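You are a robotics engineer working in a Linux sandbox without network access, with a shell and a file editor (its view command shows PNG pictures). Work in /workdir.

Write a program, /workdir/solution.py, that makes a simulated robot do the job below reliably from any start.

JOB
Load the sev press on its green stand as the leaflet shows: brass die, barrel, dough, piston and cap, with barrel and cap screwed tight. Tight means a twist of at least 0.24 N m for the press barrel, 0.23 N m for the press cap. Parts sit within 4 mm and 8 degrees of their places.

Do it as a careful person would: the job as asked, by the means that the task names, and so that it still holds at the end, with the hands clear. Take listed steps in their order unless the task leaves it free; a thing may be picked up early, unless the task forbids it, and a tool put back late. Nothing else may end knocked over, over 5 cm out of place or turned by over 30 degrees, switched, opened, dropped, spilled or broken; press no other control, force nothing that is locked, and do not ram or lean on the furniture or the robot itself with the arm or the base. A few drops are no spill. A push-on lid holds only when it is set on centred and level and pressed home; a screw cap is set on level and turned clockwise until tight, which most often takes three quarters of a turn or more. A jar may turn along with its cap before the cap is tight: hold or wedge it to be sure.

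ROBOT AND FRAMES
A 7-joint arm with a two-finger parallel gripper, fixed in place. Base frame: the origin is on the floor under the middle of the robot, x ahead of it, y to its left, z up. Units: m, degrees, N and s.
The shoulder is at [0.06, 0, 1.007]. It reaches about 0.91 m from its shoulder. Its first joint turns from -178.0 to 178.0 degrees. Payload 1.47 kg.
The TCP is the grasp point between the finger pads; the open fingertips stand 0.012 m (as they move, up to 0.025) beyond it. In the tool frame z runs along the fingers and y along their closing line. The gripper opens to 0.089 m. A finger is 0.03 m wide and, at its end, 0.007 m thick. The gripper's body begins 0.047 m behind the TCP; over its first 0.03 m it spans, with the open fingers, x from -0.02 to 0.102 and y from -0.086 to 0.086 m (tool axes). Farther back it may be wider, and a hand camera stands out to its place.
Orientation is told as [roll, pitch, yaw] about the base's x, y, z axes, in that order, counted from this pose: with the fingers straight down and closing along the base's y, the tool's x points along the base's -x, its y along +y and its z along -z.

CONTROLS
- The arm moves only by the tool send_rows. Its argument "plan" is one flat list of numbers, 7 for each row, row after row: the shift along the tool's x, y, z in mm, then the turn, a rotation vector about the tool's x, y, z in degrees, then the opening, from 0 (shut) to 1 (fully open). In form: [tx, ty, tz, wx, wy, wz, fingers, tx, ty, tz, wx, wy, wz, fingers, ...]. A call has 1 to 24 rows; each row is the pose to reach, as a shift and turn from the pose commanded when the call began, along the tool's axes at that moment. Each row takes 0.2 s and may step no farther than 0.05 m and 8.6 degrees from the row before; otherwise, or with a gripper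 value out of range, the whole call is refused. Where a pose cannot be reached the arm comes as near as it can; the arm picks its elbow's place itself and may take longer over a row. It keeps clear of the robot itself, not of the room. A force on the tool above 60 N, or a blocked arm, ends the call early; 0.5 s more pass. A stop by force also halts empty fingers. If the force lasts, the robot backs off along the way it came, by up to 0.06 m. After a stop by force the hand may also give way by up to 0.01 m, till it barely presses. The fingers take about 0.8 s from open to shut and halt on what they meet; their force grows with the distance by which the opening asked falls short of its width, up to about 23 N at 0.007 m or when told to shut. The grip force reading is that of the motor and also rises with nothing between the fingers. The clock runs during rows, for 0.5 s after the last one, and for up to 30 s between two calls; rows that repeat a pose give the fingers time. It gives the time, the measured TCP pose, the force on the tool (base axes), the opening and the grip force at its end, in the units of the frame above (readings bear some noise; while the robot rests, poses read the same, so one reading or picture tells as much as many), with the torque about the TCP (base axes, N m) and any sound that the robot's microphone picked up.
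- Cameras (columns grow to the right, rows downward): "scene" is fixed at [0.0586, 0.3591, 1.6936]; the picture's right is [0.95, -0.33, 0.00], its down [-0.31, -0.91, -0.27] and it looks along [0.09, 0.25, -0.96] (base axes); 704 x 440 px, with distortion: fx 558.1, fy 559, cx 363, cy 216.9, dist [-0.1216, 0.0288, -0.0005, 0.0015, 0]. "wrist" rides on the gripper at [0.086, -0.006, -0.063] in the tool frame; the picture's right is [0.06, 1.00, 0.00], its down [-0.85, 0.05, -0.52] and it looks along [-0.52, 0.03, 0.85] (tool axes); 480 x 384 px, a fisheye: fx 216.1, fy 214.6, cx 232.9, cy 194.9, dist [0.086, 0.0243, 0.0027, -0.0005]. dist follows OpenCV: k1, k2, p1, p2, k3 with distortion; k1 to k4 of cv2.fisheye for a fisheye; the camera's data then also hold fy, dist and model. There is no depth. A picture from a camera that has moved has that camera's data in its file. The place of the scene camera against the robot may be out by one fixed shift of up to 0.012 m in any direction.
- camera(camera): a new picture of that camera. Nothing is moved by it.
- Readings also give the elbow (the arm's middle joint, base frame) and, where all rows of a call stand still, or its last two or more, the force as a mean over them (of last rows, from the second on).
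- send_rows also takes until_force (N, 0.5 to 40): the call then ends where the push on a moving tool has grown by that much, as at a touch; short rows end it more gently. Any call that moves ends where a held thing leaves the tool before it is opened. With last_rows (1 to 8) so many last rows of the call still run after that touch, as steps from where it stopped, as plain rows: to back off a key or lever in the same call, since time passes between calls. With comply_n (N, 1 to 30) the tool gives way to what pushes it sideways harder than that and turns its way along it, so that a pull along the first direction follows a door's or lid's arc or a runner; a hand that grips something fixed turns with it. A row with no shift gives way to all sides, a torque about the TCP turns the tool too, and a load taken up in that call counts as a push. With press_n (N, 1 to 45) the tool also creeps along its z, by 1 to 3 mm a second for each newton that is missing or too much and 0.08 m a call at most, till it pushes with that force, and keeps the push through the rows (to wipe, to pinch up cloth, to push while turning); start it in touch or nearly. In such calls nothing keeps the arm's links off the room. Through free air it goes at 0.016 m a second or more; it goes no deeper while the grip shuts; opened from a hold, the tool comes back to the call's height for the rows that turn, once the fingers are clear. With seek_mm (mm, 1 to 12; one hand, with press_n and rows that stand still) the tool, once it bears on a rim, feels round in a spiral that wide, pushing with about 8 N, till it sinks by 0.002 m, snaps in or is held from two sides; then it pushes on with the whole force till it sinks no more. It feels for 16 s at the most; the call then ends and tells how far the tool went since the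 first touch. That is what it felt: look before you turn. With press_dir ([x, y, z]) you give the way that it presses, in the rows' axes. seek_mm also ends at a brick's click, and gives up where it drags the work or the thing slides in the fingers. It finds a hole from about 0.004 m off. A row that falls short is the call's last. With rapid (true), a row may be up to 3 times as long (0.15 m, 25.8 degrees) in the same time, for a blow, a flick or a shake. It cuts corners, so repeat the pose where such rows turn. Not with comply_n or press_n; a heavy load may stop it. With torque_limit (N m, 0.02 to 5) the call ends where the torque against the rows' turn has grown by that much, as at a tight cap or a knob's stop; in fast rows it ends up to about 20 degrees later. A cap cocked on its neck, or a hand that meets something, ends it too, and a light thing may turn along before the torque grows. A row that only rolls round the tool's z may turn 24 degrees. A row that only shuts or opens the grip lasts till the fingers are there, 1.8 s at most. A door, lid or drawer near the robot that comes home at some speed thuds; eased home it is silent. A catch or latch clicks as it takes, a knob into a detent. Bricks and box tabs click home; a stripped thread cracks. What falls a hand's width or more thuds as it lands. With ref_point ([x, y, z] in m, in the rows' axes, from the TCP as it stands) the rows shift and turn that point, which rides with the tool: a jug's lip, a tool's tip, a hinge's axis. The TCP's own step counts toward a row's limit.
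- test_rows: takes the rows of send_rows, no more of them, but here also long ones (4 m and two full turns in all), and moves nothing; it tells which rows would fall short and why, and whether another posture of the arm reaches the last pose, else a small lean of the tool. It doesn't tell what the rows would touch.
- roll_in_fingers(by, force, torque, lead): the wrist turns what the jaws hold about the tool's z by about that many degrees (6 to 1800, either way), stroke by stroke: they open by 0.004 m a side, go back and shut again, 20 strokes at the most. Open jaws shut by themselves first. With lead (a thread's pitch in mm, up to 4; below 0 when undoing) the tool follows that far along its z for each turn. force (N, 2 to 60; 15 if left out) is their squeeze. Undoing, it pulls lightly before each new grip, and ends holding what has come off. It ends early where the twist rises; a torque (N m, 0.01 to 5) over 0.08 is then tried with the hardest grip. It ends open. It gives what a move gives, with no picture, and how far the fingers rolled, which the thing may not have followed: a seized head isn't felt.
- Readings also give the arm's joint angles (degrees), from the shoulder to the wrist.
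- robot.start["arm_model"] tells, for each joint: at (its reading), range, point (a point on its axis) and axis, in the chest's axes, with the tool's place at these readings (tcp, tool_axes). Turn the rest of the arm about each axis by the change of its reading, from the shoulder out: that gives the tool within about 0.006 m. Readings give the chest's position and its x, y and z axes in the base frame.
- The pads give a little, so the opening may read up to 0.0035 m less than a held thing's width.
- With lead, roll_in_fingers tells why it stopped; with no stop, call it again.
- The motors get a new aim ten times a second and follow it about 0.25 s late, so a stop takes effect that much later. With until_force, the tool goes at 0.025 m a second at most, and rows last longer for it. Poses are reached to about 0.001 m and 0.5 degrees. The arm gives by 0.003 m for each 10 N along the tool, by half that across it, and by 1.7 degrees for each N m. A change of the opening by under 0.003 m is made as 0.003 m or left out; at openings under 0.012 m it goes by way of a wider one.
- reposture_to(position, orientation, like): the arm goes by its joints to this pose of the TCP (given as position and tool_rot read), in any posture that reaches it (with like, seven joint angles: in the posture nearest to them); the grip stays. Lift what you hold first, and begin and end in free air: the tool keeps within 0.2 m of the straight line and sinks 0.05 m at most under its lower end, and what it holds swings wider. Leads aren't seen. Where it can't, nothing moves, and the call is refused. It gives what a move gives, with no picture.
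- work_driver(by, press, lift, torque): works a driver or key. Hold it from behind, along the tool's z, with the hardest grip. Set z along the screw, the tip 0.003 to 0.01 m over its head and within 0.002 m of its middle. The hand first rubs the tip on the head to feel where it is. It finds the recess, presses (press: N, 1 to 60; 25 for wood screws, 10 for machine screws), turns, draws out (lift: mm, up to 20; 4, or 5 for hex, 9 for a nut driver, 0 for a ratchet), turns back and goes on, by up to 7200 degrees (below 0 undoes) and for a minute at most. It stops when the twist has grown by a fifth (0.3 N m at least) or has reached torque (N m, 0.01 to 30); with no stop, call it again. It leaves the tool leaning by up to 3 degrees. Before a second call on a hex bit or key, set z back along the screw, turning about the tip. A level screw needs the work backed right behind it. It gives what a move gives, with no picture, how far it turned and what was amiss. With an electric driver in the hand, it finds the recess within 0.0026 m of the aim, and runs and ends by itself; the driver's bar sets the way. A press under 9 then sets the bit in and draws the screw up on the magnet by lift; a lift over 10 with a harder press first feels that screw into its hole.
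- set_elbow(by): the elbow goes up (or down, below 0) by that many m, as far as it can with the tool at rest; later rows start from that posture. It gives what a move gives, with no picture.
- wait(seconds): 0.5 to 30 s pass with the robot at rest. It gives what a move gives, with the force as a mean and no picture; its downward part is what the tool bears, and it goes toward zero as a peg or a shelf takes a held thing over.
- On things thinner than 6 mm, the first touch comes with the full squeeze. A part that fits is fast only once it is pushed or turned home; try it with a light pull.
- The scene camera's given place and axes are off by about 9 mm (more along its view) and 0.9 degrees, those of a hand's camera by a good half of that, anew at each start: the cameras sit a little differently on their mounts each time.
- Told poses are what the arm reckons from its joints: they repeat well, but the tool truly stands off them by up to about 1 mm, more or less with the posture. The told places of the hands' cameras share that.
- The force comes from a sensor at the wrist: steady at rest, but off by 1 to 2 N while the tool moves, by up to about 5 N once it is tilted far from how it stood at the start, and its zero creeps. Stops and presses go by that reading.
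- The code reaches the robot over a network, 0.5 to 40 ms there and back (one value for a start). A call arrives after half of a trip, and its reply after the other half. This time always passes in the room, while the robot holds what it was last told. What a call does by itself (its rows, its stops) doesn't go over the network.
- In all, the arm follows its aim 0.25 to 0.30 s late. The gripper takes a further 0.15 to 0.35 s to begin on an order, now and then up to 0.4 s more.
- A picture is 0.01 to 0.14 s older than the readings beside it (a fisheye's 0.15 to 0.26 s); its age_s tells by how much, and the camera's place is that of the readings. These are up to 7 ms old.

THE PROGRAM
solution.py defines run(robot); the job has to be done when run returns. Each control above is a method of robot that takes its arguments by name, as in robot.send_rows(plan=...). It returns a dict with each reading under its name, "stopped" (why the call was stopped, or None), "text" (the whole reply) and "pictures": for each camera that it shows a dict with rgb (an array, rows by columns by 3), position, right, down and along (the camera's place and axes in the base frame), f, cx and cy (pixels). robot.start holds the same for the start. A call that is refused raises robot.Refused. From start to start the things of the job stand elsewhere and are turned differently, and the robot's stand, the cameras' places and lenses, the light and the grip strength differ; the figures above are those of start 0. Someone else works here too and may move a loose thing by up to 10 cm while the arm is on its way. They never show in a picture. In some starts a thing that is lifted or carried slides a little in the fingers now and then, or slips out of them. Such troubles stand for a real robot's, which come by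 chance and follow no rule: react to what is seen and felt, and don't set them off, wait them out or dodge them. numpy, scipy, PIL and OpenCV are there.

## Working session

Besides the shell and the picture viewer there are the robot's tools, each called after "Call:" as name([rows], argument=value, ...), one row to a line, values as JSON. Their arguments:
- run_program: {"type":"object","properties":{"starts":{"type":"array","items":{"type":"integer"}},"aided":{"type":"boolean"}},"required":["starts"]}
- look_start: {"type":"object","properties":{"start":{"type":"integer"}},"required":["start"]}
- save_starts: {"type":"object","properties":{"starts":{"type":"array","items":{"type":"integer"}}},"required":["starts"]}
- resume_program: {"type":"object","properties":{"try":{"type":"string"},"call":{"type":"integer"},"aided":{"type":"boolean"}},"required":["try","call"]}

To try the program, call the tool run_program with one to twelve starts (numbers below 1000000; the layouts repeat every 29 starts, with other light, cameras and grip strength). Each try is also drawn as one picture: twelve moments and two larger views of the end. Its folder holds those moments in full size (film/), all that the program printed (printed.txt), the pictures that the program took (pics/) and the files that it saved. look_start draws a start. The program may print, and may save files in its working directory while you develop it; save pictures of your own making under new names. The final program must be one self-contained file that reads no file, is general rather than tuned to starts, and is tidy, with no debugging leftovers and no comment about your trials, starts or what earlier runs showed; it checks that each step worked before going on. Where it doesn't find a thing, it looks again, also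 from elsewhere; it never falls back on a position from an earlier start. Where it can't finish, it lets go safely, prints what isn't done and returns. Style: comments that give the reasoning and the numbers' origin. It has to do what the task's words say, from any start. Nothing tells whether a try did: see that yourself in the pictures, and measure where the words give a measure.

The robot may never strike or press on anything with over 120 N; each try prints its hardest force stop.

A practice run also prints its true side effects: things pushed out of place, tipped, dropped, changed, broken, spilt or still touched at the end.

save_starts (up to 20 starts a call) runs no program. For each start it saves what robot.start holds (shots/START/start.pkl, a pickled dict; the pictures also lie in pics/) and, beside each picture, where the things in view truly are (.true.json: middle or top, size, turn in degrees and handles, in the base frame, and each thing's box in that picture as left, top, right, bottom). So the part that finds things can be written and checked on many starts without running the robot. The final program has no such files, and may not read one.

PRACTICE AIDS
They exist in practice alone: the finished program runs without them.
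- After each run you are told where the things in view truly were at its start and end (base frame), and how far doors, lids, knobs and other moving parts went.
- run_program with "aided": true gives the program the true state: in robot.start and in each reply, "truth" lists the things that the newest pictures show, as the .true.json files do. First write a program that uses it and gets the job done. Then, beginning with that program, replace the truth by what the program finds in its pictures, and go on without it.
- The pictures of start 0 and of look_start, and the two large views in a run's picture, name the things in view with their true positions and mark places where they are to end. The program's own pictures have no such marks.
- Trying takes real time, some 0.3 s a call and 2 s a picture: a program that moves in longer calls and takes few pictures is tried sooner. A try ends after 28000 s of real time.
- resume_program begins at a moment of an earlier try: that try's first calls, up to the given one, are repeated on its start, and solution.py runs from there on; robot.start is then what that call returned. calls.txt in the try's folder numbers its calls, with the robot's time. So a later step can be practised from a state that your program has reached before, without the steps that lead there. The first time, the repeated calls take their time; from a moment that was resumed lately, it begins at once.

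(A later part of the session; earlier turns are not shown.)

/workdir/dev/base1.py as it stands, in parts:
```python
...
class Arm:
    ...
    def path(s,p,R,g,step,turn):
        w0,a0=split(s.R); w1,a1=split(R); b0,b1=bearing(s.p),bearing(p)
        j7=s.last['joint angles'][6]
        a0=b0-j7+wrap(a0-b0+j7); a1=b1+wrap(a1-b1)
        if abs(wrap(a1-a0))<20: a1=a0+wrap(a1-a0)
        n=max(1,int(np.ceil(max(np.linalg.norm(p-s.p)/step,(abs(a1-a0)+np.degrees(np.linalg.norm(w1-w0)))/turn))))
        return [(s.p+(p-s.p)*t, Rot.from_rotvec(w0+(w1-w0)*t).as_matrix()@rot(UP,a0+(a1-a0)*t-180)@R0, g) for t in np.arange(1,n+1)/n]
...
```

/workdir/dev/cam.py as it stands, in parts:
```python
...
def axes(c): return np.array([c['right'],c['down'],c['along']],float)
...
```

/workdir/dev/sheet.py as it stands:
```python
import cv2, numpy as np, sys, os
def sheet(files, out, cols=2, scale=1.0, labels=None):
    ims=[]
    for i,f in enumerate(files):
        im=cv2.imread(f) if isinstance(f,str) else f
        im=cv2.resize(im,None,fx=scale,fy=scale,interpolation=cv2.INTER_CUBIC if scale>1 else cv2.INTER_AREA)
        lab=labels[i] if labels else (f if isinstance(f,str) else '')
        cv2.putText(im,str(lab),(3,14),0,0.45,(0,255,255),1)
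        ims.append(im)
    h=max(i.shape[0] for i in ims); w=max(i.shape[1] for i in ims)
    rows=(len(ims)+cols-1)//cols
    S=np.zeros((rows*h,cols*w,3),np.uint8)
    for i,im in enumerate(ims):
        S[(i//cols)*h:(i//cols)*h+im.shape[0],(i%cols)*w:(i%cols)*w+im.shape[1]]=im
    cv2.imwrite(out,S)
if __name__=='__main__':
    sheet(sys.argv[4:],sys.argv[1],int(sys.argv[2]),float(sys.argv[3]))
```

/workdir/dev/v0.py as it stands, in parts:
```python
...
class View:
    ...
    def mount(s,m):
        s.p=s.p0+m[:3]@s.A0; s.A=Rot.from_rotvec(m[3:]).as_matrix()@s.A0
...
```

View /workdir/pics/a.png

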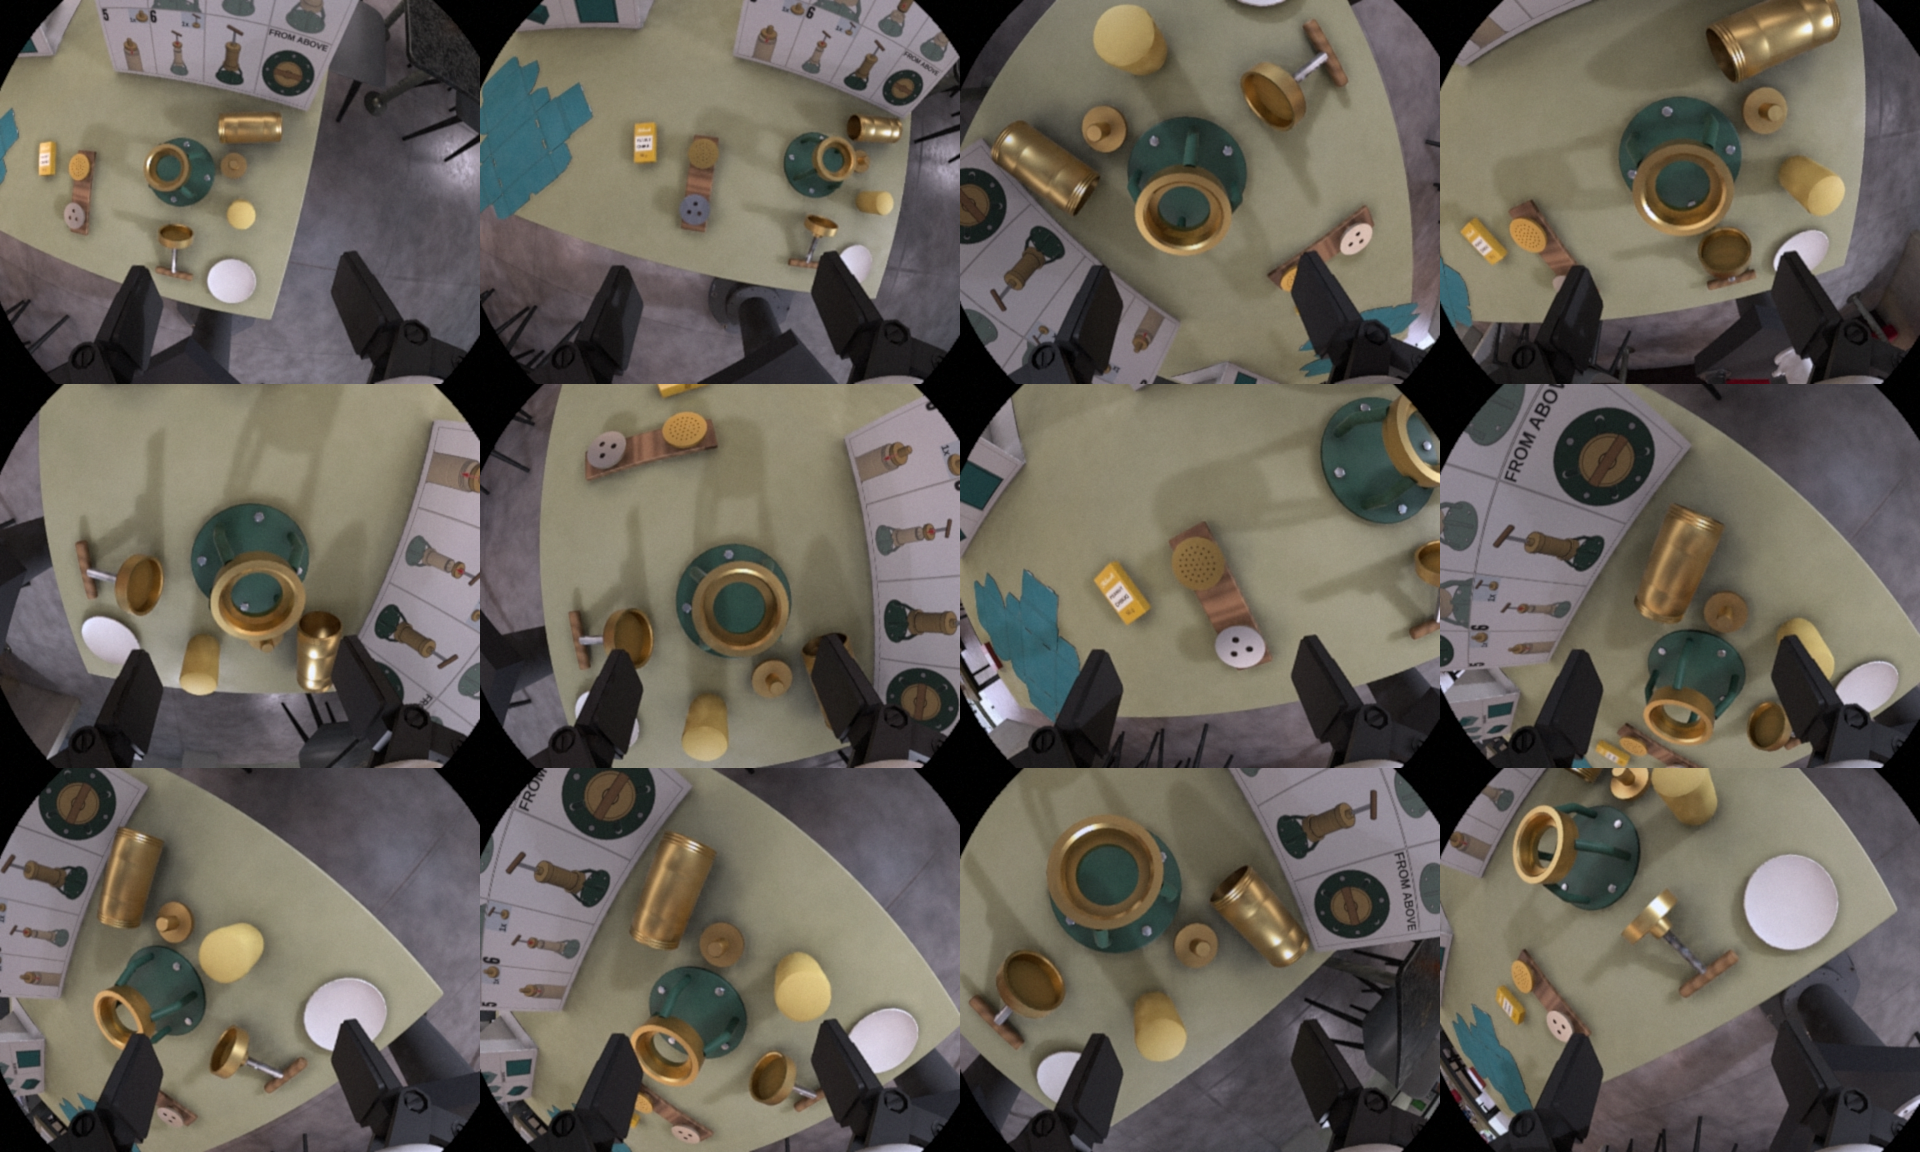

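```bash
cd /workdir; mkdir -p src; cat > src/10_geometry.py <<'E'


# ---------------------------------------------------------------- geometry

UP = np.array([0.0, 0.0, 1.0])
SHOULDER = np.array([0.06, 0.0, 1.007])
FINGERS_DOWN = np.diag([-1.0, 1.0, -1.0])  # the tool's axes at roll = pitch = yaw = 0
OPEN = 0.0888                              # the opening as it reads when fully open


def unit(v):
    return v / np.maximum(np.linalg.norm(v, axis=-1, keepdims=True), 1e-12)


def rot(axis, degrees):
    return Rotation.from_rotvec(unit(np.asarray(axis, float)) * np.radians(degrees)).as_matrix()


def swing(a, b):
    """Rotation vector of the shortest turn from direction a to direction b."""
    cross = np.cross(a, b)
    if np.linalg.norm(cross) < 1e-9 and a @ b < 0:
        return unit(np.cross(a, [0.6, 0.8, 0.1])) * np.pi
    return unit(cross) * np.arctan2(np.linalg.norm(cross), a @ b)


def turned(rotvec):
    return Rotation.from_rotvec(rotvec).as_matrix()


def angle(a, b):
    return np.degrees(np.arccos(np.clip(a @ b, -1, 1)))


def wrap(degrees):
    return (degrees + 180) % 360 - 180


def heading(degrees):
    return np.array([np.cos(np.radians(degrees)), np.sin(np.radians(degrees)), 0.0])


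def azimuth(v):
    return np.degrees(np.arctan2(v[1], v[0]))


def bearing(p):
    """Direction in which a point lies from the shoulder."""
    return azimuth(p - SHOULDER)


def flat(v):
    """Length of a vector as seen from above."""
    return np.linalg.norm(np.asarray(v)[..., :2], axis=-1)


def at_height(p, z):
    return np.array([p[0], p[1], z])


def attitude(camera_side, lean=0.0, toward=0.0):
    """Tool axes: camera on the given side, fingers swung by `lean` toward an azimuth."""
    return rot(heading(toward - 90), lean) @ rot(UP, camera_side - 180) @ FINGERS_DOWN


def lean_and_side(R):
    """Inverse of attitude(): the swing as a rotation vector, and the camera's side."""
    lean = swing(-UP, R[:, 2])
    return lean, azimuth(turned(-lean) @ R[:, 0])


def tip_reach(width):
    """How far the fingertips stand beyond the TCP.

    They ride on swinging links, so they follow an arc from 12 mm (open) to 25 mm (shut).
    """
    return 0.025 - 0.013 * (np.clip(width, 0, OPEN) / OPEN) ** 2.6


def level_grid(centre, half, step, z):
    g = np.arange(-half, half + step / 2, step)
    x, y = np.meshgrid(centre[0] + g, centre[1] + g, indexing="ij")
    return np.stack([x, y, np.full_like(x, z)], -1)
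E
cat > src/00_head.py <<'E'
"""Load the sev press."""
import itertools

import cv2
import numpy as np
from scipy import ndimage
from scipy.spatial.transform import Rotation
E
cat > src/20_view.py <<'E'


# ---------------------------------------------------------------- pictures

def lookup(image, uv):
    """Bilinear samples of an image at pixel positions; zero outside it."""
    points = uv.reshape(-1, 2).astype(np.float32)
    count = len(points)
    padded = np.zeros((count // 1024 + 1, 1024, 2), np.float32)  # remap wants a modest 2-D map
    padded.reshape(-1, 2)[:count] = points
    out = cv2.remap(image, padded, None, cv2.INTER_LINEAR)
    return out.reshape((-1,) + image.shape[2:])[:count].reshape(uv.shape[:-1] + image.shape[2:])


class View:
    """One picture with its camera. `hand` is the tool's (position, axes, opening) in it."""

    def __init__(self, picture, hand=None, mount=np.zeros(6)):
        self.lens = picture
        self.hand = hand
        self.told_p = np.array(picture["position"], float)
        self.told_axes = Rotation.from_matrix(
            np.array([picture["right"], picture["down"], picture["along"]], float)).as_matrix()
        self.rgb = np.asarray(picture["rgb"], np.float32)
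        # In logarithms, exposure and colour cast are mere offsets. Hue counts for more than
        # brightness, because shadows and glints change mainly the latter.
        r, g, b = np.moveaxis(np.log(cv2.GaussianBlur(self.rgb, (0, 0), 0.7) + 15), -1, 0)
        self.colour = np.stack([0.25 * (r + g + b), (r + g) / 2 - b, 1.2 * (r - g)], -1)
        self.slope = [cv2.Sobel(self.colour, -1, *d, scale=0.125) for d in ((1, 0), (0, 1))]
        self.remount(mount)
        self.mask_hand()

    def remount(self, mount):
        """Correct the told camera pose by a shift and a rotation vector in camera axes."""
        self.p = self.told_p + mount[:3] @ self.told_axes
        self.axes = turned(mount[3:]) @ self.told_axes

    def project(self, points):
        x, y, z = np.moveaxis((points - self.p) @ self.axes.T, -1, 0)
        k = self.lens["dist"]
        if self.lens["model"] == "fisheye":
            r = np.hypot(x, y) + 1e-12
            t = np.arctan2(r, z)
            t2 = t * t
            gain = t * (1 + t2 * (k[0] + t2 * (k[1] + t2 * (k[2] + t2 * k[3]))))
            gain = np.where(t < 1.4, gain, 9.0) / r  # beyond the lens's field: off the picture
            u, v = x * gain, y * gain
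        else:
            x, y = x / np.maximum(z, 1e-3), y / np.maximum(z, 1e-3)
            r2 = np.minimum(x * x + y * y, 1.5)
            gain = 1 + r2 * (k[0] + r2 * (k[1] + r2 * k[4]))
            u = x * gain + 2 * k[2] * x * y + k[3] * (r2 + 2 * x * x)
            v = y * gain + 2 * k[3] * x * y + k[2] * (r2 + 2 * y * y)
        return np.stack([self.lens["cx"] + self.lens["f"] * u,
                         self.lens["cy"] + self.lens["fy"] * v], -1)

    def mask_hand(self):
        """Mark the pixels that show the room: not the hand, nor the fisheye's black corners."""
        rows, columns = self.rgb.shape[:2]
        self.clear = np.zeros((rows, columns), np.float32)
        self.clear[2:-2, 2:-2] = 1
        if self.hand is None:
            return
        v, u = np.mgrid[:rows, :columns]
        self.clear[np.hypot(u - self.lens["cx"], v - self.lens["cy"]) > 0.53 * columns] = 0
        p, R, width = self.hand
        for low, high in hand_boxes(width)[:5]:
            corners = box_points(low - 0.002, high + 0.002, 0.015)
            uv = self.project(p + corners @ R.T)
            uv = uv[np.abs(uv - [columns / 2, rows / 2]).max(1) < columns]
            if len(uv) > 2:
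                cv2.fillConvexPoly(self.clear, cv2.convexHull(uv.round().astype(np.int32)), 0)

    def contrast(self, uv, normal):
        """Change of colour per pixel across an edge with the given normal."""
        return (lookup(self.slope[0], uv) * normal[..., :1]
                + lookup(self.slope[1], uv) * normal[..., 1:])

    def trace(self, points, tangents):
        """Pixels and edge normals of outline points, and which of them are in plain sight."""
        uv = self.project(points)
        along = unit(self.project(points + 2e-4 * tangents) - uv)
        return uv, along[..., ::-1] * [1, -1], lookup(self.clear, uv) > 0.99


def box_points(low, high, step):
    """Points all over the surface of a box."""
    ticks = [np.linspace(a, b, int(np.ceil((b - a) / step)) + 1) for a, b in zip(low, high)]
    points = np.stack(np.meshgrid(*ticks), -1).reshape(-1, 3)
    return points[((points == low) | (points == high)).any(1)]


def hand_boxes(width):
    y = width / 2
    tip = tip_reach(width)
    boxes = []
    for low, high in (((-0.016, y, tip - 0.05), (0.016, y + 0.011, tip)),
                      ((-0.02, y * 0.6, tip - 0.10), (0.02, y + 0.042, tip - 0.045))):
        boxes += [(low, high), ((low[0], -high[1], low[2]), (high[0], -low[1], high[2]))]
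    boxes += [((-0.038, -0.055, -0.15), (0.038, 0.055, -0.062))]
    return [(np.array(low), np.array(high)) for low, high in boxes]
E
cat > src/30_shape.py <<'E'


# ---------------------------------------------------------------- shapes

# Every part is a stack of tubes round its own z axis: (from z, to z, outer radius, bore
# radius) in mm, for a press whose barrel is 100 mm long. The whole set is scaled by one
# factor, which is measured on the stand. The cap's last tube is its handle, along x.
TUBES = {
    "stand": [(0, 6, 60, 0), (56, 60, 34, 20), (60, 76, 34, 27)],
    "die": [(0, 4, 25.5, 0)],
    "barrel": [(0, 100, 26, 23.5)],
    "dough": [(0, 66, 21.2, 0)],
    "piston": [(0, 7, 22.3, 0), (7, 31, 7, 0)],
    "cap": [(0, 12, 30, 27), (12, 16, 30, 0), (16, 28, 9, 0), (28, 84, 4, 0), (-35, 35, 7, 0)],
}
HANDLE_HEIGHT = [89]


class Part:
    """A shape at a place: p is the middle of its foot, R its axes."""

    def __init__(self, kind, p, R, scale):
        self.kind, self.p, self.R, self.scale = kind, np.array(p, float), R, scale
        self.axis = R[:, 2]

    def point(self, height):
        """The point of the axis at a height given in the drawing's mm."""
        return self.p + self.axis * height * self.scale / 1000

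    def tubes(self):
        """(origin, axes, from z, to z, radius, bore) of each tube, in the base frame."""
        for i, tube in enumerate(TUBES[self.kind]):
            sizes = np.array(tube) * self.scale / 1000
            if (self.kind, i) == ("cap", 4):
                yield (self.point(HANDLE_HEIGHT[0]), self.R[:, [1, 2, 0]], *sizes)
            else:
                yield (self.p, self.R, *sizes)

    def outline(self, eye, spacing=3):
        """Points and tangents of all rims, and of the tubes' sides as seen from `eye`."""
        points, tangents = [], []
        for drawn, (p, R, z0, z1, radius, bore) in zip(DRAWN[self.kind], self.tubes()):
            local, along = [], []
            for r, nominal in ((radius, drawn[2]), (bore, drawn[3])):
                a = np.linspace(0, 2 * np.pi, int(2 * np.pi * nominal / spacing), endpoint=False)
                cos, sin = np.cos(a), np.sin(a)
                for z in (z0, z1):
                    local.append(np.stack([r * cos, r * sin, 0 * a + z], 1))
                    along.append(np.stack([-sin, cos, 0 * a], 1))
            e = (eye - p) @ R
            graze = np.arccos(min(1, radius / max(flat(e), 1e-9)))
            z = np.linspace(z0, z1, int((drawn[1] - drawn[0]) / spacing) + 2)[1:-1]
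            for sign in (1, -1):
                a = np.arctan2(e[1], e[0]) + sign * graze
                local.append(np.stack([0 * z + radius * np.cos(a), 0 * z + radius * np.sin(a), z], 1))
                along.append(np.tile(sign * UP, (len(z), 1)))
            points.append(p + np.vstack(local) @ R.T)
            tangents.append(np.vstack(along) @ R.T)
        return np.vstack(points), np.vstack(tangents)

    def hides(self, points, eye, grow=-0.0002):
        """Whether the line from each point to the eye passes through this part."""
        hidden = np.zeros(points.shape[:-1], bool)
        for p, R, z0, z1, radius, bore in self.tubes():
            start = (points - p) @ R
            ray = (eye - p) @ R - start + 1e-12
            a = ray[..., 0] ** 2 + ray[..., 1] ** 2
            mid = -(ray[..., 0] * start[..., 0] + ray[..., 1] * start[..., 1]) / a
            miss = start[..., 0] ** 2 + start[..., 1] ** 2 - a * mid ** 2
            outer = np.sqrt(np.maximum((radius + grow) ** 2 - miss, 0) / a)
            inner = np.sqrt(np.maximum((bore - grow) ** 2 - miss, 0) / a) if bore else 0
            t0 = (z0 - grow - start[..., 2]) / ray[..., 2]
            t1 = (z1 + grow - start[..., 2]) / ray[..., 2]
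            enter = np.maximum(np.maximum(np.minimum(t0, t1), mid - outer), 0)
            leave = np.minimum(np.minimum(np.maximum(t0, t1), mid + outer), 1)
            hidden |= (enter < leave) & ((enter < mid - inner) | (leave > mid + inner))
        return hidden

    def distance(self, points):
        """Distance of points from the part, its bores taken as filled; below 0 inside."""
        nearest = np.full(points.shape[:-1], np.inf)
        for p, R, z0, z1, radius, _ in self.tubes():
            local = (points - p) @ R
            side = flat(local) - radius
            end = np.maximum(z0 - local[..., 2], local[..., 2] - z1)
            outside = np.hypot(np.maximum(side, 0), np.maximum(end, 0))
            nearest = np.minimum(nearest, outside + np.minimum(np.maximum(side, end), 0))
        return nearest
DRAWN={k:list(v) for k,v in TUBES.items()}


def sighted(part, view, others, spacing=3):
    """Indices, pixels and normals of the outline points that a view can show."""
    points, tangents = part.outline(view.p, spacing)
    uv, normal, shown = view.trace(points, tangents)
    shown &= ~part.hides(points, view.p)
    for other in others:
        shown &= ~other.hides(points, view.p)
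    return np.flatnonzero(shown), uv[shown], normal[shown]


def find_edges(view, uv, normal, reach):
    """Offset in pixels and strength of the best edge within `reach` along each normal."""
    offsets = np.arange(-reach - 0.5, reach + 0.75, 0.5)
    across = view.contrast(uv[:, None] + offsets[:, None] * normal[:, None], normal[:, None])
    strength = ndimage.gaussian_filter1d(np.linalg.norm(across, axis=-1), 0.8, axis=1, mode="nearest")
    left, mid, right = strength[:, :-2], strength[:, 1:-1], strength[:, 2:]
    merit = np.sqrt(mid) * (mid >= left) * (mid > right) * np.exp(-0.7 * (offsets[1:-1] / reach) ** 2)
    best = np.arange(len(uv)), merit.argmax(1)
    bend = np.minimum(left[best] - 2 * mid[best] + right[best], -1e-9)
    shift = np.clip(0.25 * (left[best] - right[best]) / bend, -0.25, 0.25)  # top of a parabola
    return offsets[1:-1][best[1]] + shift, mid[best] * (merit[best] > 0)


def fit(build, spread, views, others=(), reaches=(6, 4, 3, 2, 1.5, 1.5)):
    """Move a model's outline onto the edges in several views at once.

    build(x) gives the part for the parameters x, which are expected within `spread` of
    zero. Each round pairs outline points with edges and takes robust Gauss-Newton steps.
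    Returns the parameters.
    """
    spread = np.array(spread, float)
    x = np.zeros(len(spread))
    for reach in reaches:
        part = build(x * spread)
        seen = [sighted(part, view, others) for view in views]
        edges = [find_edges(v, uv, normal, reach) for v, (_, uv, normal) in zip(views, seen)]
        offset, strength = (np.concatenate(column) for column in zip(*edges))
        columns = []
        for nudge in 0.01 * np.eye(len(x)):
            part = build((x + nudge) * spread)
            columns.append(np.concatenate([
                ((v.project(part.outline(v.p)[0][index]) - uv) * normal).sum(1) / 0.01
                for v, (index, uv, normal) in zip(views, seen)]))
        J = np.array(columns).T
        step = np.zeros(len(x))
        for _ in range(6):
            weight = np.minimum(strength / 0.05, 1) / (1 + ((offset - J @ step) / (0.3 * reach)) ** 2)
            step = np.linalg.solve(J.T * weight @ J + np.eye(len(x)), J.T * weight @ offset - x)
        x += step
    return x * spread


def support(part, views, others=()):
    """Share of the visible outline that lies on an edge, to within a pixel."""
    hits = []
    for view in views:
        _, uv, normal = sighted(part, view, others)
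        offset, strength = find_edges(view, uv, normal, 2)
        hits.append((np.abs(offset) < 1) * np.clip(strength / 0.02 - 0.5, 0, 1))
    hits = np.concatenate(hits)
    return hits.sum() / (len(hits) + 5)
E
cat > dev/lib.py <<'E'
import sys,pickle,glob,time,os
sys.path.insert(0,'/workdir/dev')
from sheet import sheet
exec(''.join(open(f).read() for f in sorted(glob.glob('/workdir/src/*.py'))))
np.set_printoptions(precision=4,suppress=True,linewidth=180)
def load(d):
    V=pickle.load(open(d+'/views.pkl','rb')); T={}; out=[]
    for c in V:
        v=View(c,(c['tp'],c['tR'],c['w']) if 'tp' in c and c['model']=='fisheye' else None); v.tag=c['tag']; out.append(v)
        for t in c.get('truth') or []: T.setdefault(t['name'],t)
    return out,T
def draw(v,parts,centre=None,half=80,zoom=3,mask=False,dots=True):
    im=v.rgb.astype(np.uint8)[...,::-1].copy()
    if mask: im[v.clear<0.5,2]=140
    c=v.project(parts[0].point(TUBES[parts[0].kind][-1][1]*0.6) if centre is None else centre) if half else np.array([240,192])
    hx,hy=(half,half) if half else (240,192)
    M=np.array([[zoom,0,-(c[0]-hx)*zoom],[0,zoom,-(c[1]-hy)*zoom]],float)
    im=cv2.warpAffine(im,M,(int(2*hx*zoom),int(2*hy*zoom)),flags=cv2.INTER_CUBIC)
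    for p in parts if dots else []:
        _,uv,_=sighted(p,v,[q for q in parts if q is not p])
        for u in uv: cv2.circle(im,tuple(np.round((M@np.r_[u,1])*4).astype(int)),3,(255,0,255),-1,cv2.LINE_AA,2)
    return im
E
cat > dev/t1.py <<'E'
from lib import *
V,T=load('runs/005_start0')
S=V[0].lens['S']; s=1.08
st=Part('stand',[0.226,0.558,0.745],np.eye(3),s)
sheet([draw(V[i],[st],half=80,zoom=3) for i in (4,6,8,10)]+[draw(load('runs/005_start%d'%k)[0][5],[st],half=0,zoom=1,mask=True,dots=False) for k in (0,1,5,11)],'pics/a.png',4)
for k in (0,1,2,5,6,11,12,13):
    v=load('runs/005_start%d'%k)[0][5]; p,R,w=v.hand; print((v.p-p)@R, v.axes[2]@R)
E
PYTHONPATH=dev python3 dev/t1.py
```

```text
Traceback (most recent call last):
  File "/workdir/dev/t1.py", line 1, in <module>
    from lib import *
  File "/workdir/dev/lib.py", line 3, in <module>
    from sheet import sheet
  File "/workdir/dev/sheet.py", line 1, in <module>
    import cv2, numpy as np, sys, os
ModuleNotFoundError: No module named 'cv2'
```

View /workdir/pics/a.png

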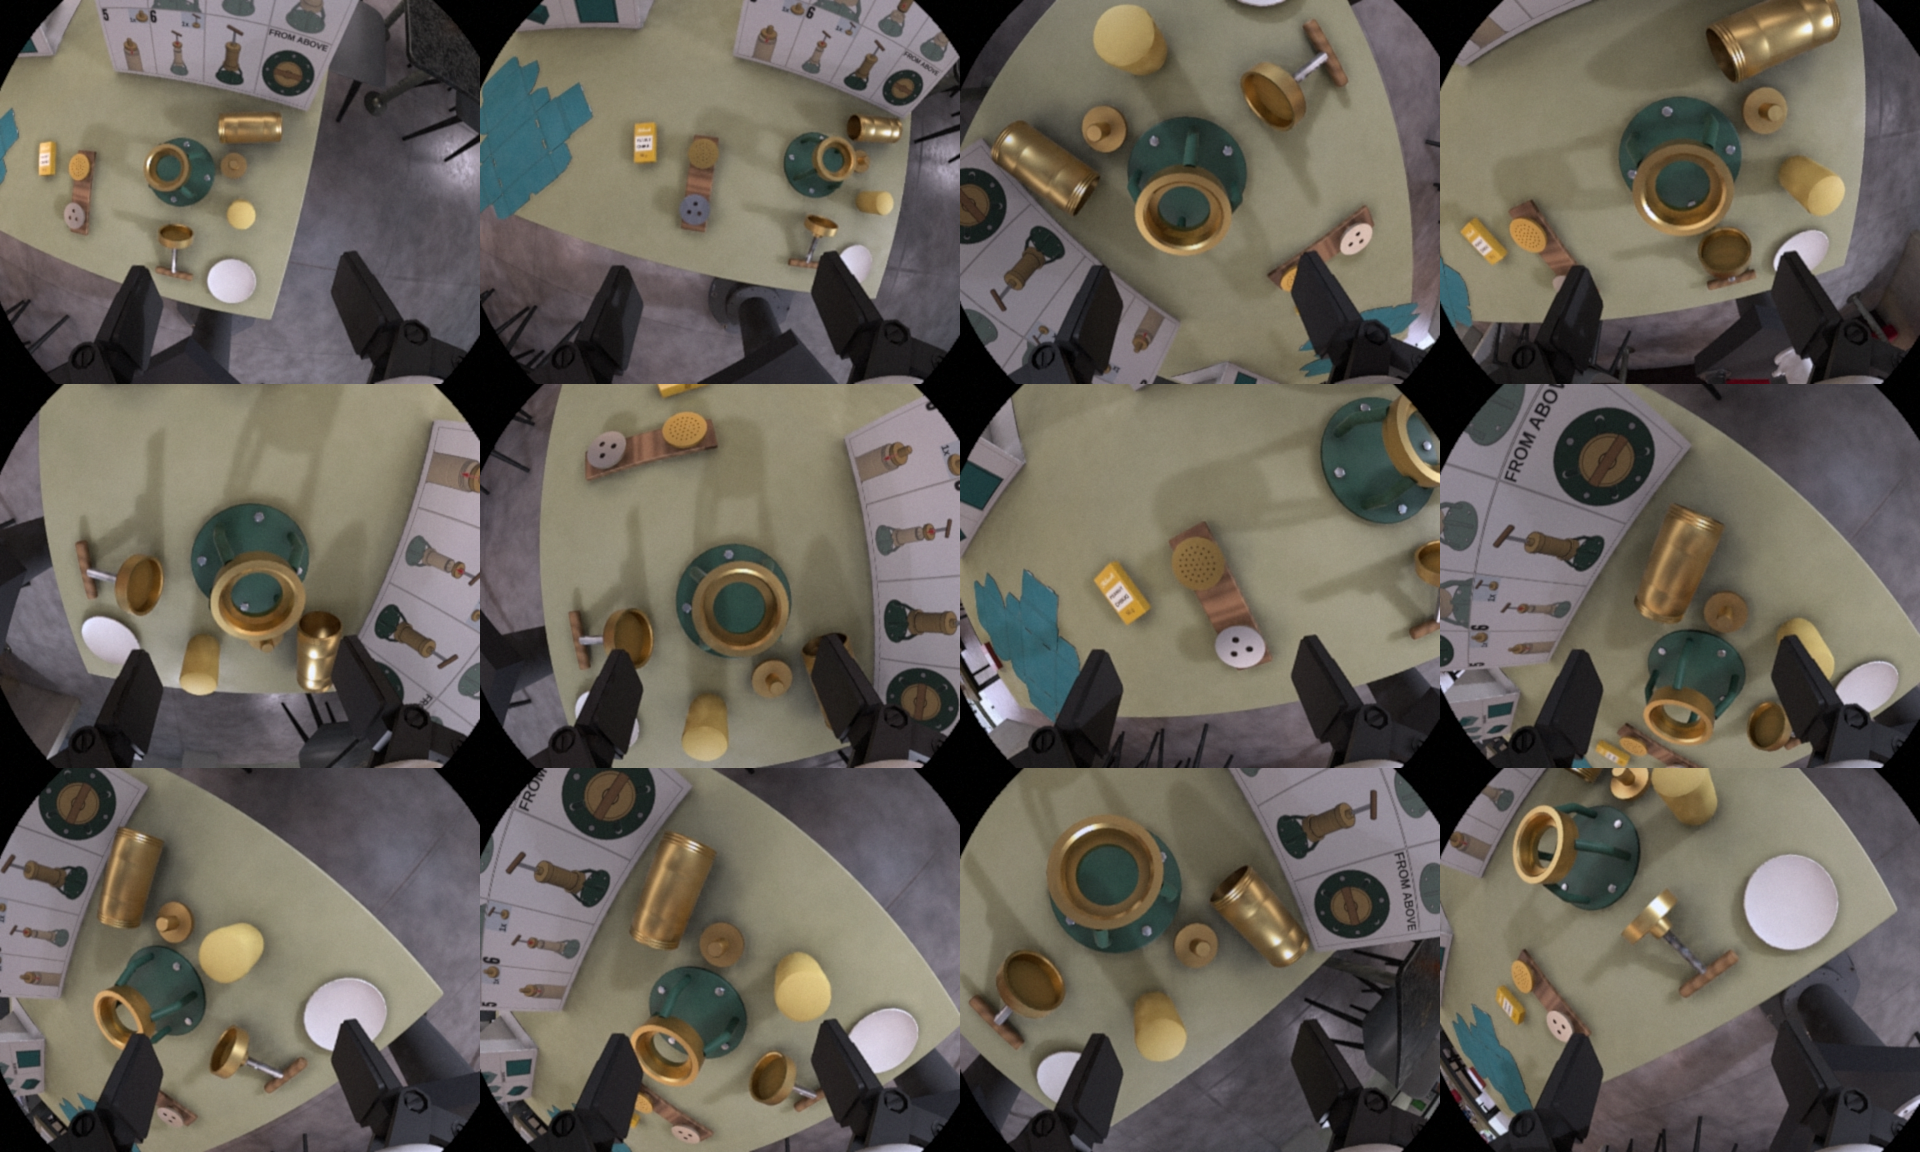

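```bash
cd /workdir; rm -f pics/a.png; python3 dev/t1.py
```

```text
[ 0.0844 -0.0044 -0.0626] [-0.5238  0.0243  0.8515]
[ 0.083  -0.0036 -0.0601] [-0.5543  0.0634  0.8299]
[ 0.0852 -0.0026 -0.0601] [-0.4511 -0.0665  0.89  ]
[ 0.0877 -0.0025 -0.0644] [-0.565   0.0083  0.825 ]
[ 0.0887  0.0047 -0.0597] [-0.4765  0.0043  0.8792]
[ 0.0837  0.0009 -0.0608] [-0.4437  0.0337  0.8956]
[ 0.0921 -0.0047 -0.0643] [-0.4524 -0.0386  0.891 ]
[ 0.0858 -0.0013 -0.0622] [-0.5384  0.0468  0.8414]
```

View /workdir/pics/a.png

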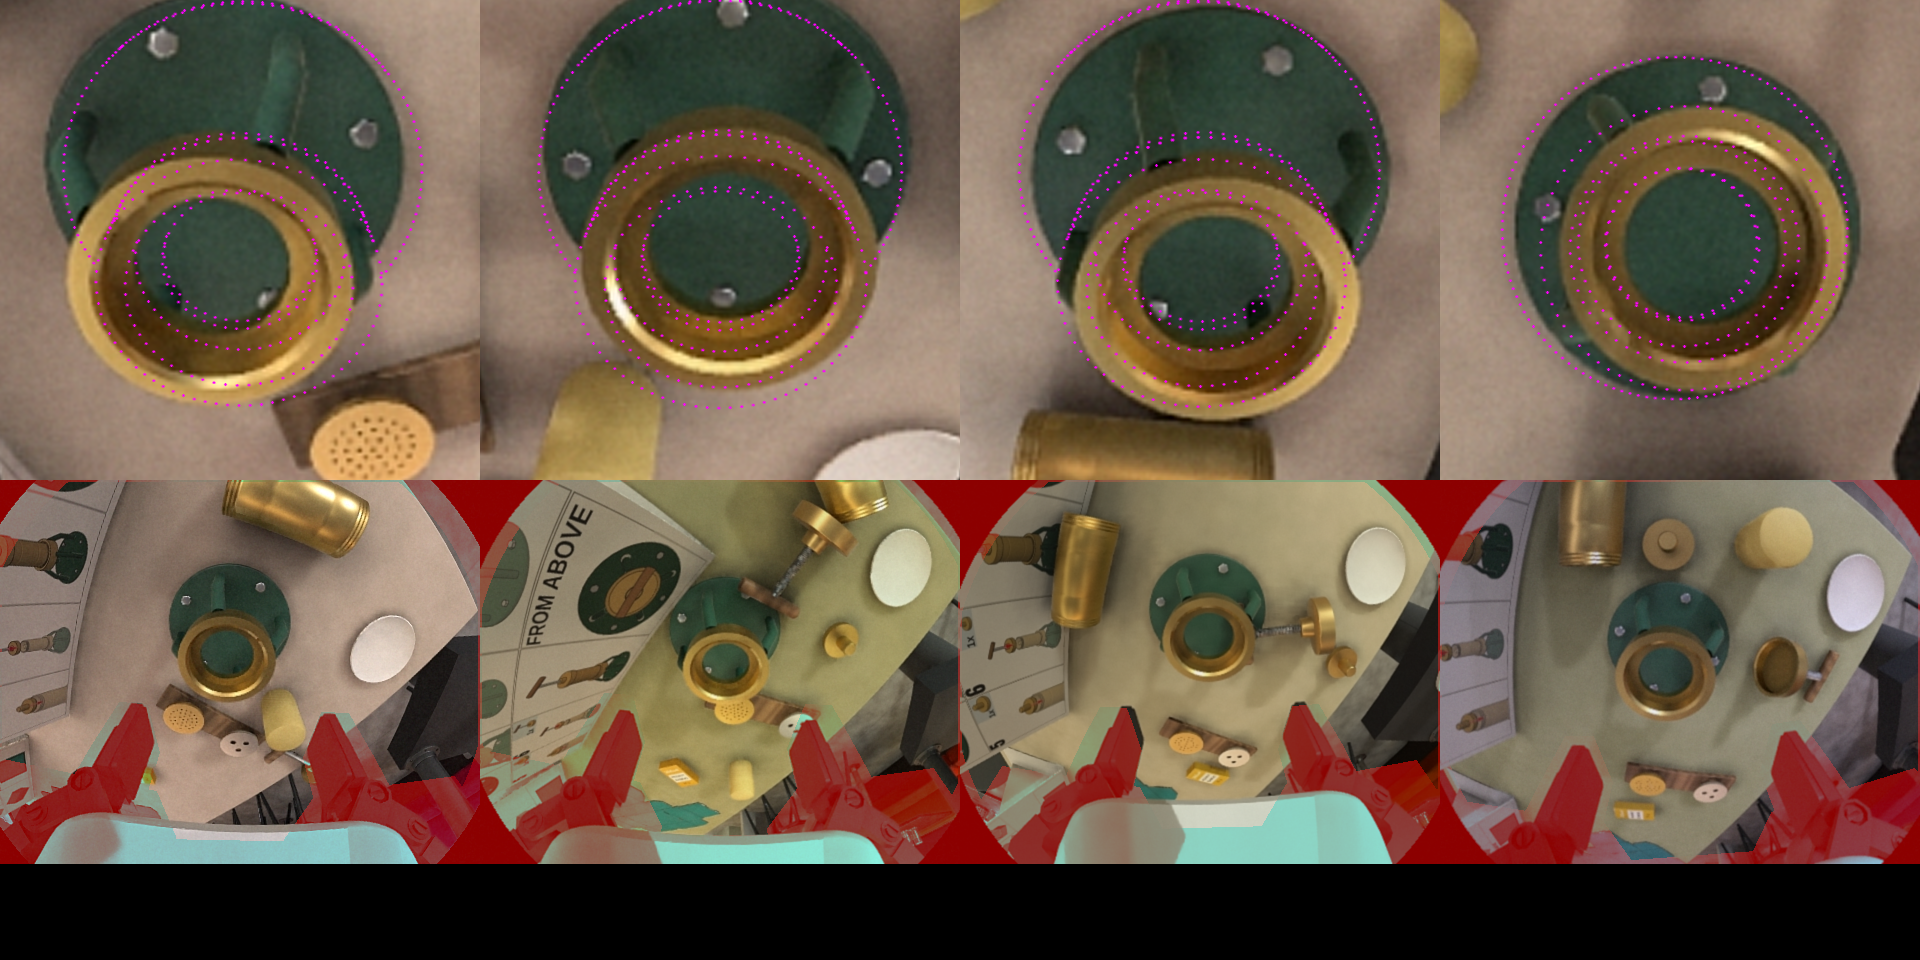

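```bash
cd /workdir; sed -i 's/(0.038, 0.055, -0.062))/(0.038, 0.055, -0.056))/' src/20_view.py; cat > src/40_stand.py <<'E'


# ---------------------------------------------------------------- the stand

TABLE_GUESS = 0.745  # table height, good to 2 cm; it only starts the search
RING_TOP = 76


def stand_likeness(view, centre, half, step):
    """Map of how much each place looks like a green disc with a brass ring above it."""
    hue = view.colour - np.median(view.colour[(view.clear > 0) & (view.rgb.max(2) > 30)], 0)
    green = np.clip((-hue[..., 2] - 0.10) / 0.15, 0, 1) * view.clear
    brass = np.clip((hue[..., 1] - 0.10) / 0.25, 0, 1) * view.clear
    grid = level_grid(centre, half, step, TABLE_GUESS)
    green = lookup(green, view.project(grid + 0.005 * UP))
    brass = lookup(brass, view.project(grid + 0.07 * UP))

    def mean(image, inner, outer):
        r = flat(level_grid((0, 0), np.ceil(outer / step) * step, step, 0))
        ring = ((r >= inner) & (r <= outer)).astype(np.float32)
        return cv2.filter2D(image, -1, ring / ring.sum())

    base = mean(green, 0, 0.056) - mean(green, 0.068, 0.085)
    ring = mean(brass, 0.024, 0.033) - (mean(brass, 0, 0.014) + mean(brass, 0.042, 0.05)) / 2
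    return grid, np.maximum(base, 0) * np.maximum(ring, 0)


def peaks(score, size, floor, most):
    """Indices of the highest local maxima of a map."""
    found = np.argwhere((score == ndimage.maximum_filter(score, size)) & (score > floor))
    return sorted(map(tuple, found), key=lambda index: -score[index])[:most]


def calibrate(views, rough):
    """Find the stand and the wrist camera's true mounting together.

    The stand is bolted down, so whatever it seems to move between views from all sides
    is the camera's error. Parameters: stand shift (3), scale (1), mount (6).
    """
    spread = np.array([0.03, 0.03, 0.01, 0.06] + [0.005] * 3 + [0.01] * 3)

    def build(x):
        for view in views:
            view.remount(x[4:])
        return Part("stand", rough + x[:3], np.eye(3), 1 + x[3])

    # The colour blobs bring the model within a few pixels, from where the edges take over.
    build(0 * spread)
    blobs = []
    for view in views:
        grid, score = stand_likeness(view, rough, 0.14, 0.002)
        blobs.append(view.project(grid.reshape(-1, 3)[score.argmax()] + 0.07 * UP))

    def misses(x):
        ring = build(x * spread).point(70)
        return np.concatenate([x] + [(v.project(ring) - uv) / 2 for v, uv in zip(views, blobs)])

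    first = least_squares(misses, 0 * spread, loss="soft_l1").x * spread
    x = first + fit(lambda x: build(first + x), spread, views, reaches=(10, 8, 6, 4, 3, 2, 2, 1.5, 1.5))
    return build(x), x[4:]
E
sed -i 's/^from scipy import ndimage/from scipy import ndimage\nfrom scipy.optimize import least_squares/' src/00_head.py
cat > dev/t2.py <<'E'
from lib import *
nom=np.array([6,60,56,60,76,34,20,27.])
def setd(d): TUBES['stand']=[(0,d[0],d[1],0),(d[2],d[3],d[5],d[6]),(d[3],d[4],d[5],d[7])]
ims=[]
for k in (0,1,2,5,6,11,12,13,15,21,25):
    V,T=load('runs/005_start%d'%k); W=V[1:12]; setd(nom); t=time.time()
    st,m=calibrate(W,V[0].lens['S']); s=(T['press barrel']['size'][2]+T['press cap']['size'][2])/0.1963; z=T['press piston']['foot_top_z'][0]
    print(k,st.p,'dz %.1f s %.3f %.3f'%((st.p[2]-z)*1e3,st.scale,s),(m[:3]*1e3).round(1),np.degrees(m[3:]).round(2),'sup %.2f %.1fs'%(support(st,W),time.time()-t))
    def build(x):
        for v in W: v.remount(m+x[2:8])
        setd(nom+x[8:]); return Part('stand',[st.p[0]+x[0],st.p[1]+x[1],z],np.eye(3),s)
    x=fit(build,[.005]*5+[.01]*3+[4]*8,W,reaches=(5,4,4,3,3,2,2,2,1.5,1.5)); p=build(x)
    print('     ',(nom+x[8:]).round(1),((m+x[2:8])[:3]*1e3).round(1),np.degrees((m+x[2:8])[3:]).round(2),'sup %.2f'%support(p,W))
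    if k in (0,2): ims+=[draw(V[i],[p],centre=p.point(70),half=55,zoom=4.4) for i in (4,10)]
sheet(ims,'pics/a.png',4)
E
rm -f pics/a.png; python3 dev/t2.py
```

```text
0 [0.2322 0.5609 0.7468] dz 1.8 s 1.104 1.080 [ 0.5  1.1 -5.9] [ 0.59 -0.03  0.49] sup 0.67 0.8s
      [ 4.5 61.2 65.1 65.  81.2 34.2 19.6 26. ] [ 0.7  3.3 -4.2] [0.14 0.03 0.43] sup 0.90
1 [0.4323 0.5357 0.7484] dz 2.4 s 1.031 1.009 [ 0.3 -7.6 -6.4] [ 0.77 -0.01  0.32] sup 0.66 0.8s
      [ 5.2 61.4 66.7 66.4 81.6 34.6 19.3 25.8] [ 0.2 -5.1 -6.6] [ 0.32 -0.03  0.21] sup 0.83
2 [0.4045 0.504  0.755 ] dz 2.0 s 0.945 0.922 [-1.4 -1.9 -1.7] [ 1.34 -0.96 -0.28] sup 0.68 0.8s
      [ 3.7 61.4 66.3 66.  80.7 34.7 19.4 25.7] [-1.6 -0.6 -0.9] [ 1.05 -1.02 -0.34] sup 0.88
5 [0.5735 0.0314 0.7447] dz 3.7 s 1.087 1.070 [ -1.7   4.7 -11.8] [ 0.07  0.16 -0.57] sup 0.65 0.8s
      [ 4.4 61.2 66.9 66.6 81.4 34.4 19.2 25.9] [ -1.4   5.8 -11.1] [-0.16  0.26 -0.62] sup 0.86
6 [0.4335 0.5513 0.7535] dz 0.5 s 1.024 0.998 [-0.4 -2.3 -4.3] [ 0.82 -0.14 -0.02] sup 0.61 0.8s
      [ 3.9 61.5 66.2 67.5 80.6 34.9 19.1 26. ] [-0.5 -0.1 -4.9] [ 0.44 -0.14 -0.08] sup 0.76
11 [0.4096 0.5248 0.7418] dz 1.8 s 1.084 1.060 [-1.  -0.7  3.2] [ 0.45 -0.22  0.14] sup 0.66 0.8s
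      [ 4.  61.5 65.9 69.  80.8 34.7 19.3 26.3] [-0.7  1.2  3.1] [ 0.12 -0.13  0.08] sup 0.81
12 [0.3191 0.6215 0.7545] dz 0.5 s 1.023 0.998 [ 1.2 -2.   5.8] [ 1.12 -0.2  -0.18] sup 0.64 0.8s
      [ 4.  61.6 64.2 64.1 81.2 34.3 19.8 25.9] [1.5 0.4 6.1] [ 0.6  -0.18 -0.25] sup 0.87
13 [0.4073 0.4955 0.7461] dz 1.1 s 0.953 0.932 [ 0.7 -2.7  0.1] [ 0.47 -0.38  0.46] sup 0.69 0.8s
      [ 3.9 61.4 66.5 66.3 81.4 34.5 19.1 28.7] [ 1.2 -0.8  0. ] [ 0.17 -0.26  0.38] sup 0.90
15 [0.6822 0.1055 0.7471] dz 1.1 s 1.028 1.009 [-0.4  4.3 -1.4] [ 0.88  0.4  -0.23] sup 0.62 0.8s
      [ 3.6 61.2 66.3 68.3 77.9 34.9 19.2 27. ] [-0.2  7.2 -1.7] [ 0.33  0.47 -0.32] sup 0.78
21 [0.2373 0.5664 0.755 ] dz 3.0 s 0.975 0.958 [5.6 0.1 6.9] [ 0.09 -0.02  0.56] sup 0.63 0.8s
      [ 4.1 61.2 65.8 65.7 81.1 34.5 19.5 25.8] [5.7 0.9 7.5] [-0.06 -0.01  0.54] sup 0.87
25 [0.3611 0.5003 0.7552] dz 1.2 s 0.966 0.948 [ 0.6 -1.  -6.5] [ 0.6  -0.42 -0.09] sup 0.65 0.8s
      [ 4.6 61.1 67.  66.6 80.8 34.7 19.  25.7] [ 0.8  1.1 -6.9] [ 0.24 -0.35 -0.13] sup 0.86
```

View /workdir/pics/a.png

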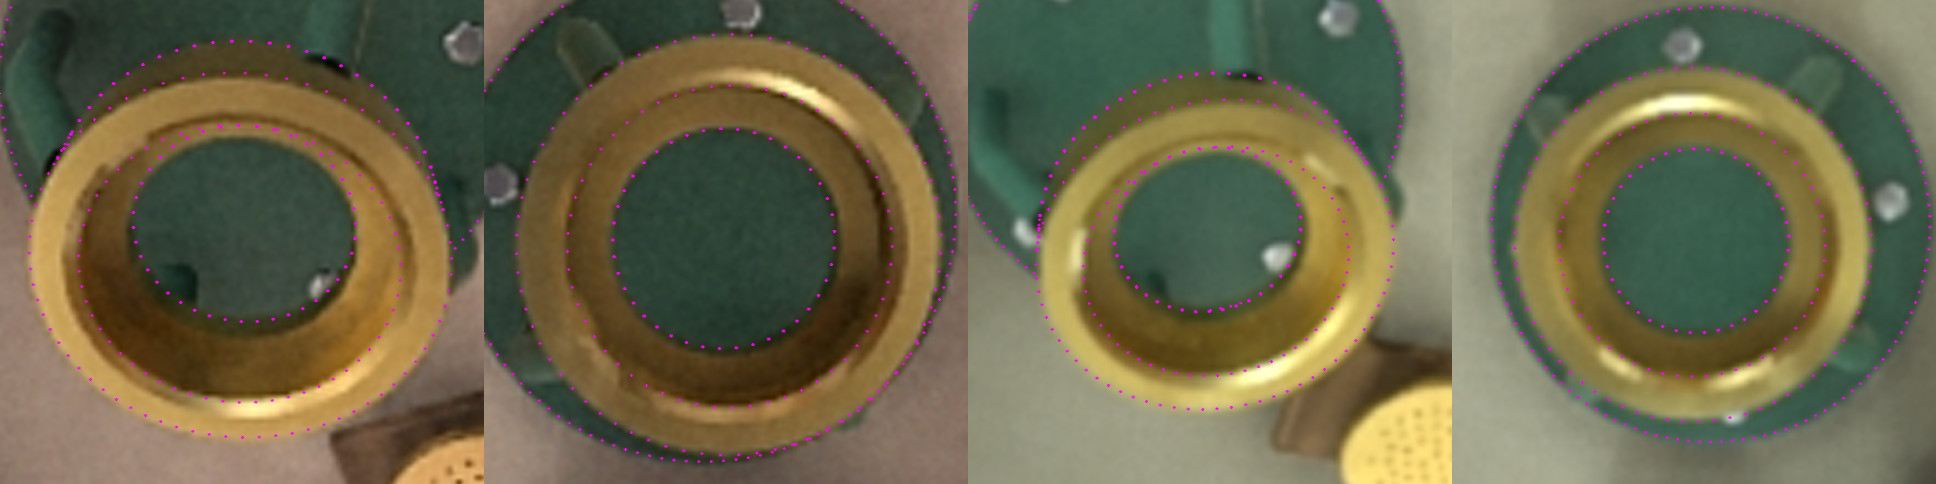

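```bash
cd /workdir; sed -i 's/nom=np.array(\[6,60,56,60,76,34,20,27.\])/nom=np.array([5,61.3,66,71,83,34.5,19.5,28.]); DRAWN["stand"][2]=(60,76,34,0)/' dev/t2.py; rm pics/a.png; python3 dev/t2.py
```

```text
0 [0.2321 0.5609 0.7437] dz -1.3 s 1.080 1.080 [ 0.7  3.  -4.8] [0.21 0.03 0.43] sup 0.90 0.7s
      [ 4.4 61.2 64.8 64.7 81.9 34.1 19.7 28. ] [ 0.7  3.3 -4.2] [0.15 0.02 0.44] sup 0.92
1 [0.4323 0.5358 0.7455] dz -0.5 s 1.012 1.009 [ 0.4 -5.1 -7.4] [0.34 0.02 0.21] sup 0.82 0.7s
      [ 5.1 61.4 66.7 66.3 82.4 34.5 19.3 28. ] [ 0.2 -5.2 -6.9] [ 0.34 -0.04  0.21] sup 0.87
2 [0.4045 0.504  0.7518] dz -1.2 s 0.925 0.922 [-1.5 -0.5 -1.5] [ 1.02 -0.99 -0.34] sup 0.88 0.8s
      [ 3.7 61.5 66.4 65.8 81.4 34.6 19.4 28. ] [-1.6 -0.6 -1.1] [ 1.04 -1.02 -0.34] sup 0.93
5 [0.5735 0.0316 0.7403] dz -0.7 s 1.067 1.070 [ -1.5   5.7 -11.3] [-0.13  0.24 -0.61] sup 0.85 0.8s
      [ 4.4 61.3 66.8 66.3 82.2 34.3 19.2 28. ] [ -1.5   5.8 -11.3] [-0.16  0.24 -0.61] sup 0.91
6 [0.4335 0.5514 0.7517] dz -1.3 s 1.003 0.998 [-0.5  0.1 -5.2] [ 0.39 -0.16 -0.08] sup 0.81 0.7s
      [ 4.  61.5 66.9 65.6 81.8 34.7 19.2 28. ] [-0.5 -0.  -4.9] [ 0.44 -0.14 -0.08] sup 0.86
11 [0.4094 0.5247 0.7385] dz -1.5 s 1.061 1.060 [-0.7  1.2  3.1] [ 0.14 -0.14  0.07] sup 0.87 0.7s
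      [ 4.1 61.5 65.6 65.3 81.6 34.4 19.5 28. ] [-0.8  1.1  3.2] [ 0.16 -0.16  0.09] sup 0.91
12 [0.3192 0.6216 0.7525] dz -1.5 s 1.002 0.998 [1.6 0.1 5.6] [ 0.68 -0.17 -0.24] sup 0.86 0.7s
      [ 4.1 61.6 64.1 64.1 82.  34.2 19.8 28. ] [1.5 0.5 6. ] [ 0.58 -0.19 -0.26] sup 0.89
13 [0.4072 0.4955 0.7437] dz -1.3 s 0.934 0.932 [ 1.2 -0.6 -0.4] [ 0.15 -0.28  0.38] sup 0.89 0.7s
      [ 4.  61.3 66.7 66.4 81.4 34.5 19.1 28. ] [ 1.2 -0.6  0.1] [ 0.14 -0.25  0.37] sup 0.94
15 [0.6824 0.1056 0.7448] dz -1.2 s 1.006 1.009 [-0.3  7.4 -2.2] [ 0.32  0.46 -0.32] sup 0.86 0.7s
      [ 3.8 61.2 68.3 65.6 81.3 34.4 19.2 28. ] [-0.3  7.4 -2. ] [ 0.31  0.44 -0.32] sup 0.89
21 [0.2372 0.5663 0.7514] dz -0.6 s 0.958 0.958 [5.6 1.  6.8] [-0.07 -0.01  0.54] sup 0.86 0.7s
      [ 4.2 61.3 65.7 65.5 82.2 34.3 19.6 28. ] [5.6 1.  7.3] [-0.09 -0.03  0.54] sup 0.90
25 [0.3611 0.5004 0.7533] dz -0.7 s 0.948 0.948 [ 0.7  1.2 -7.6] [ 0.23 -0.37 -0.12] sup 0.87 0.7s
      [ 4.6 61.2 67.  66.5 82.  34.5 19.1 28. ] [ 0.7  1.2 -7.1] [ 0.23 -0.36 -0.12] sup 0.92
```

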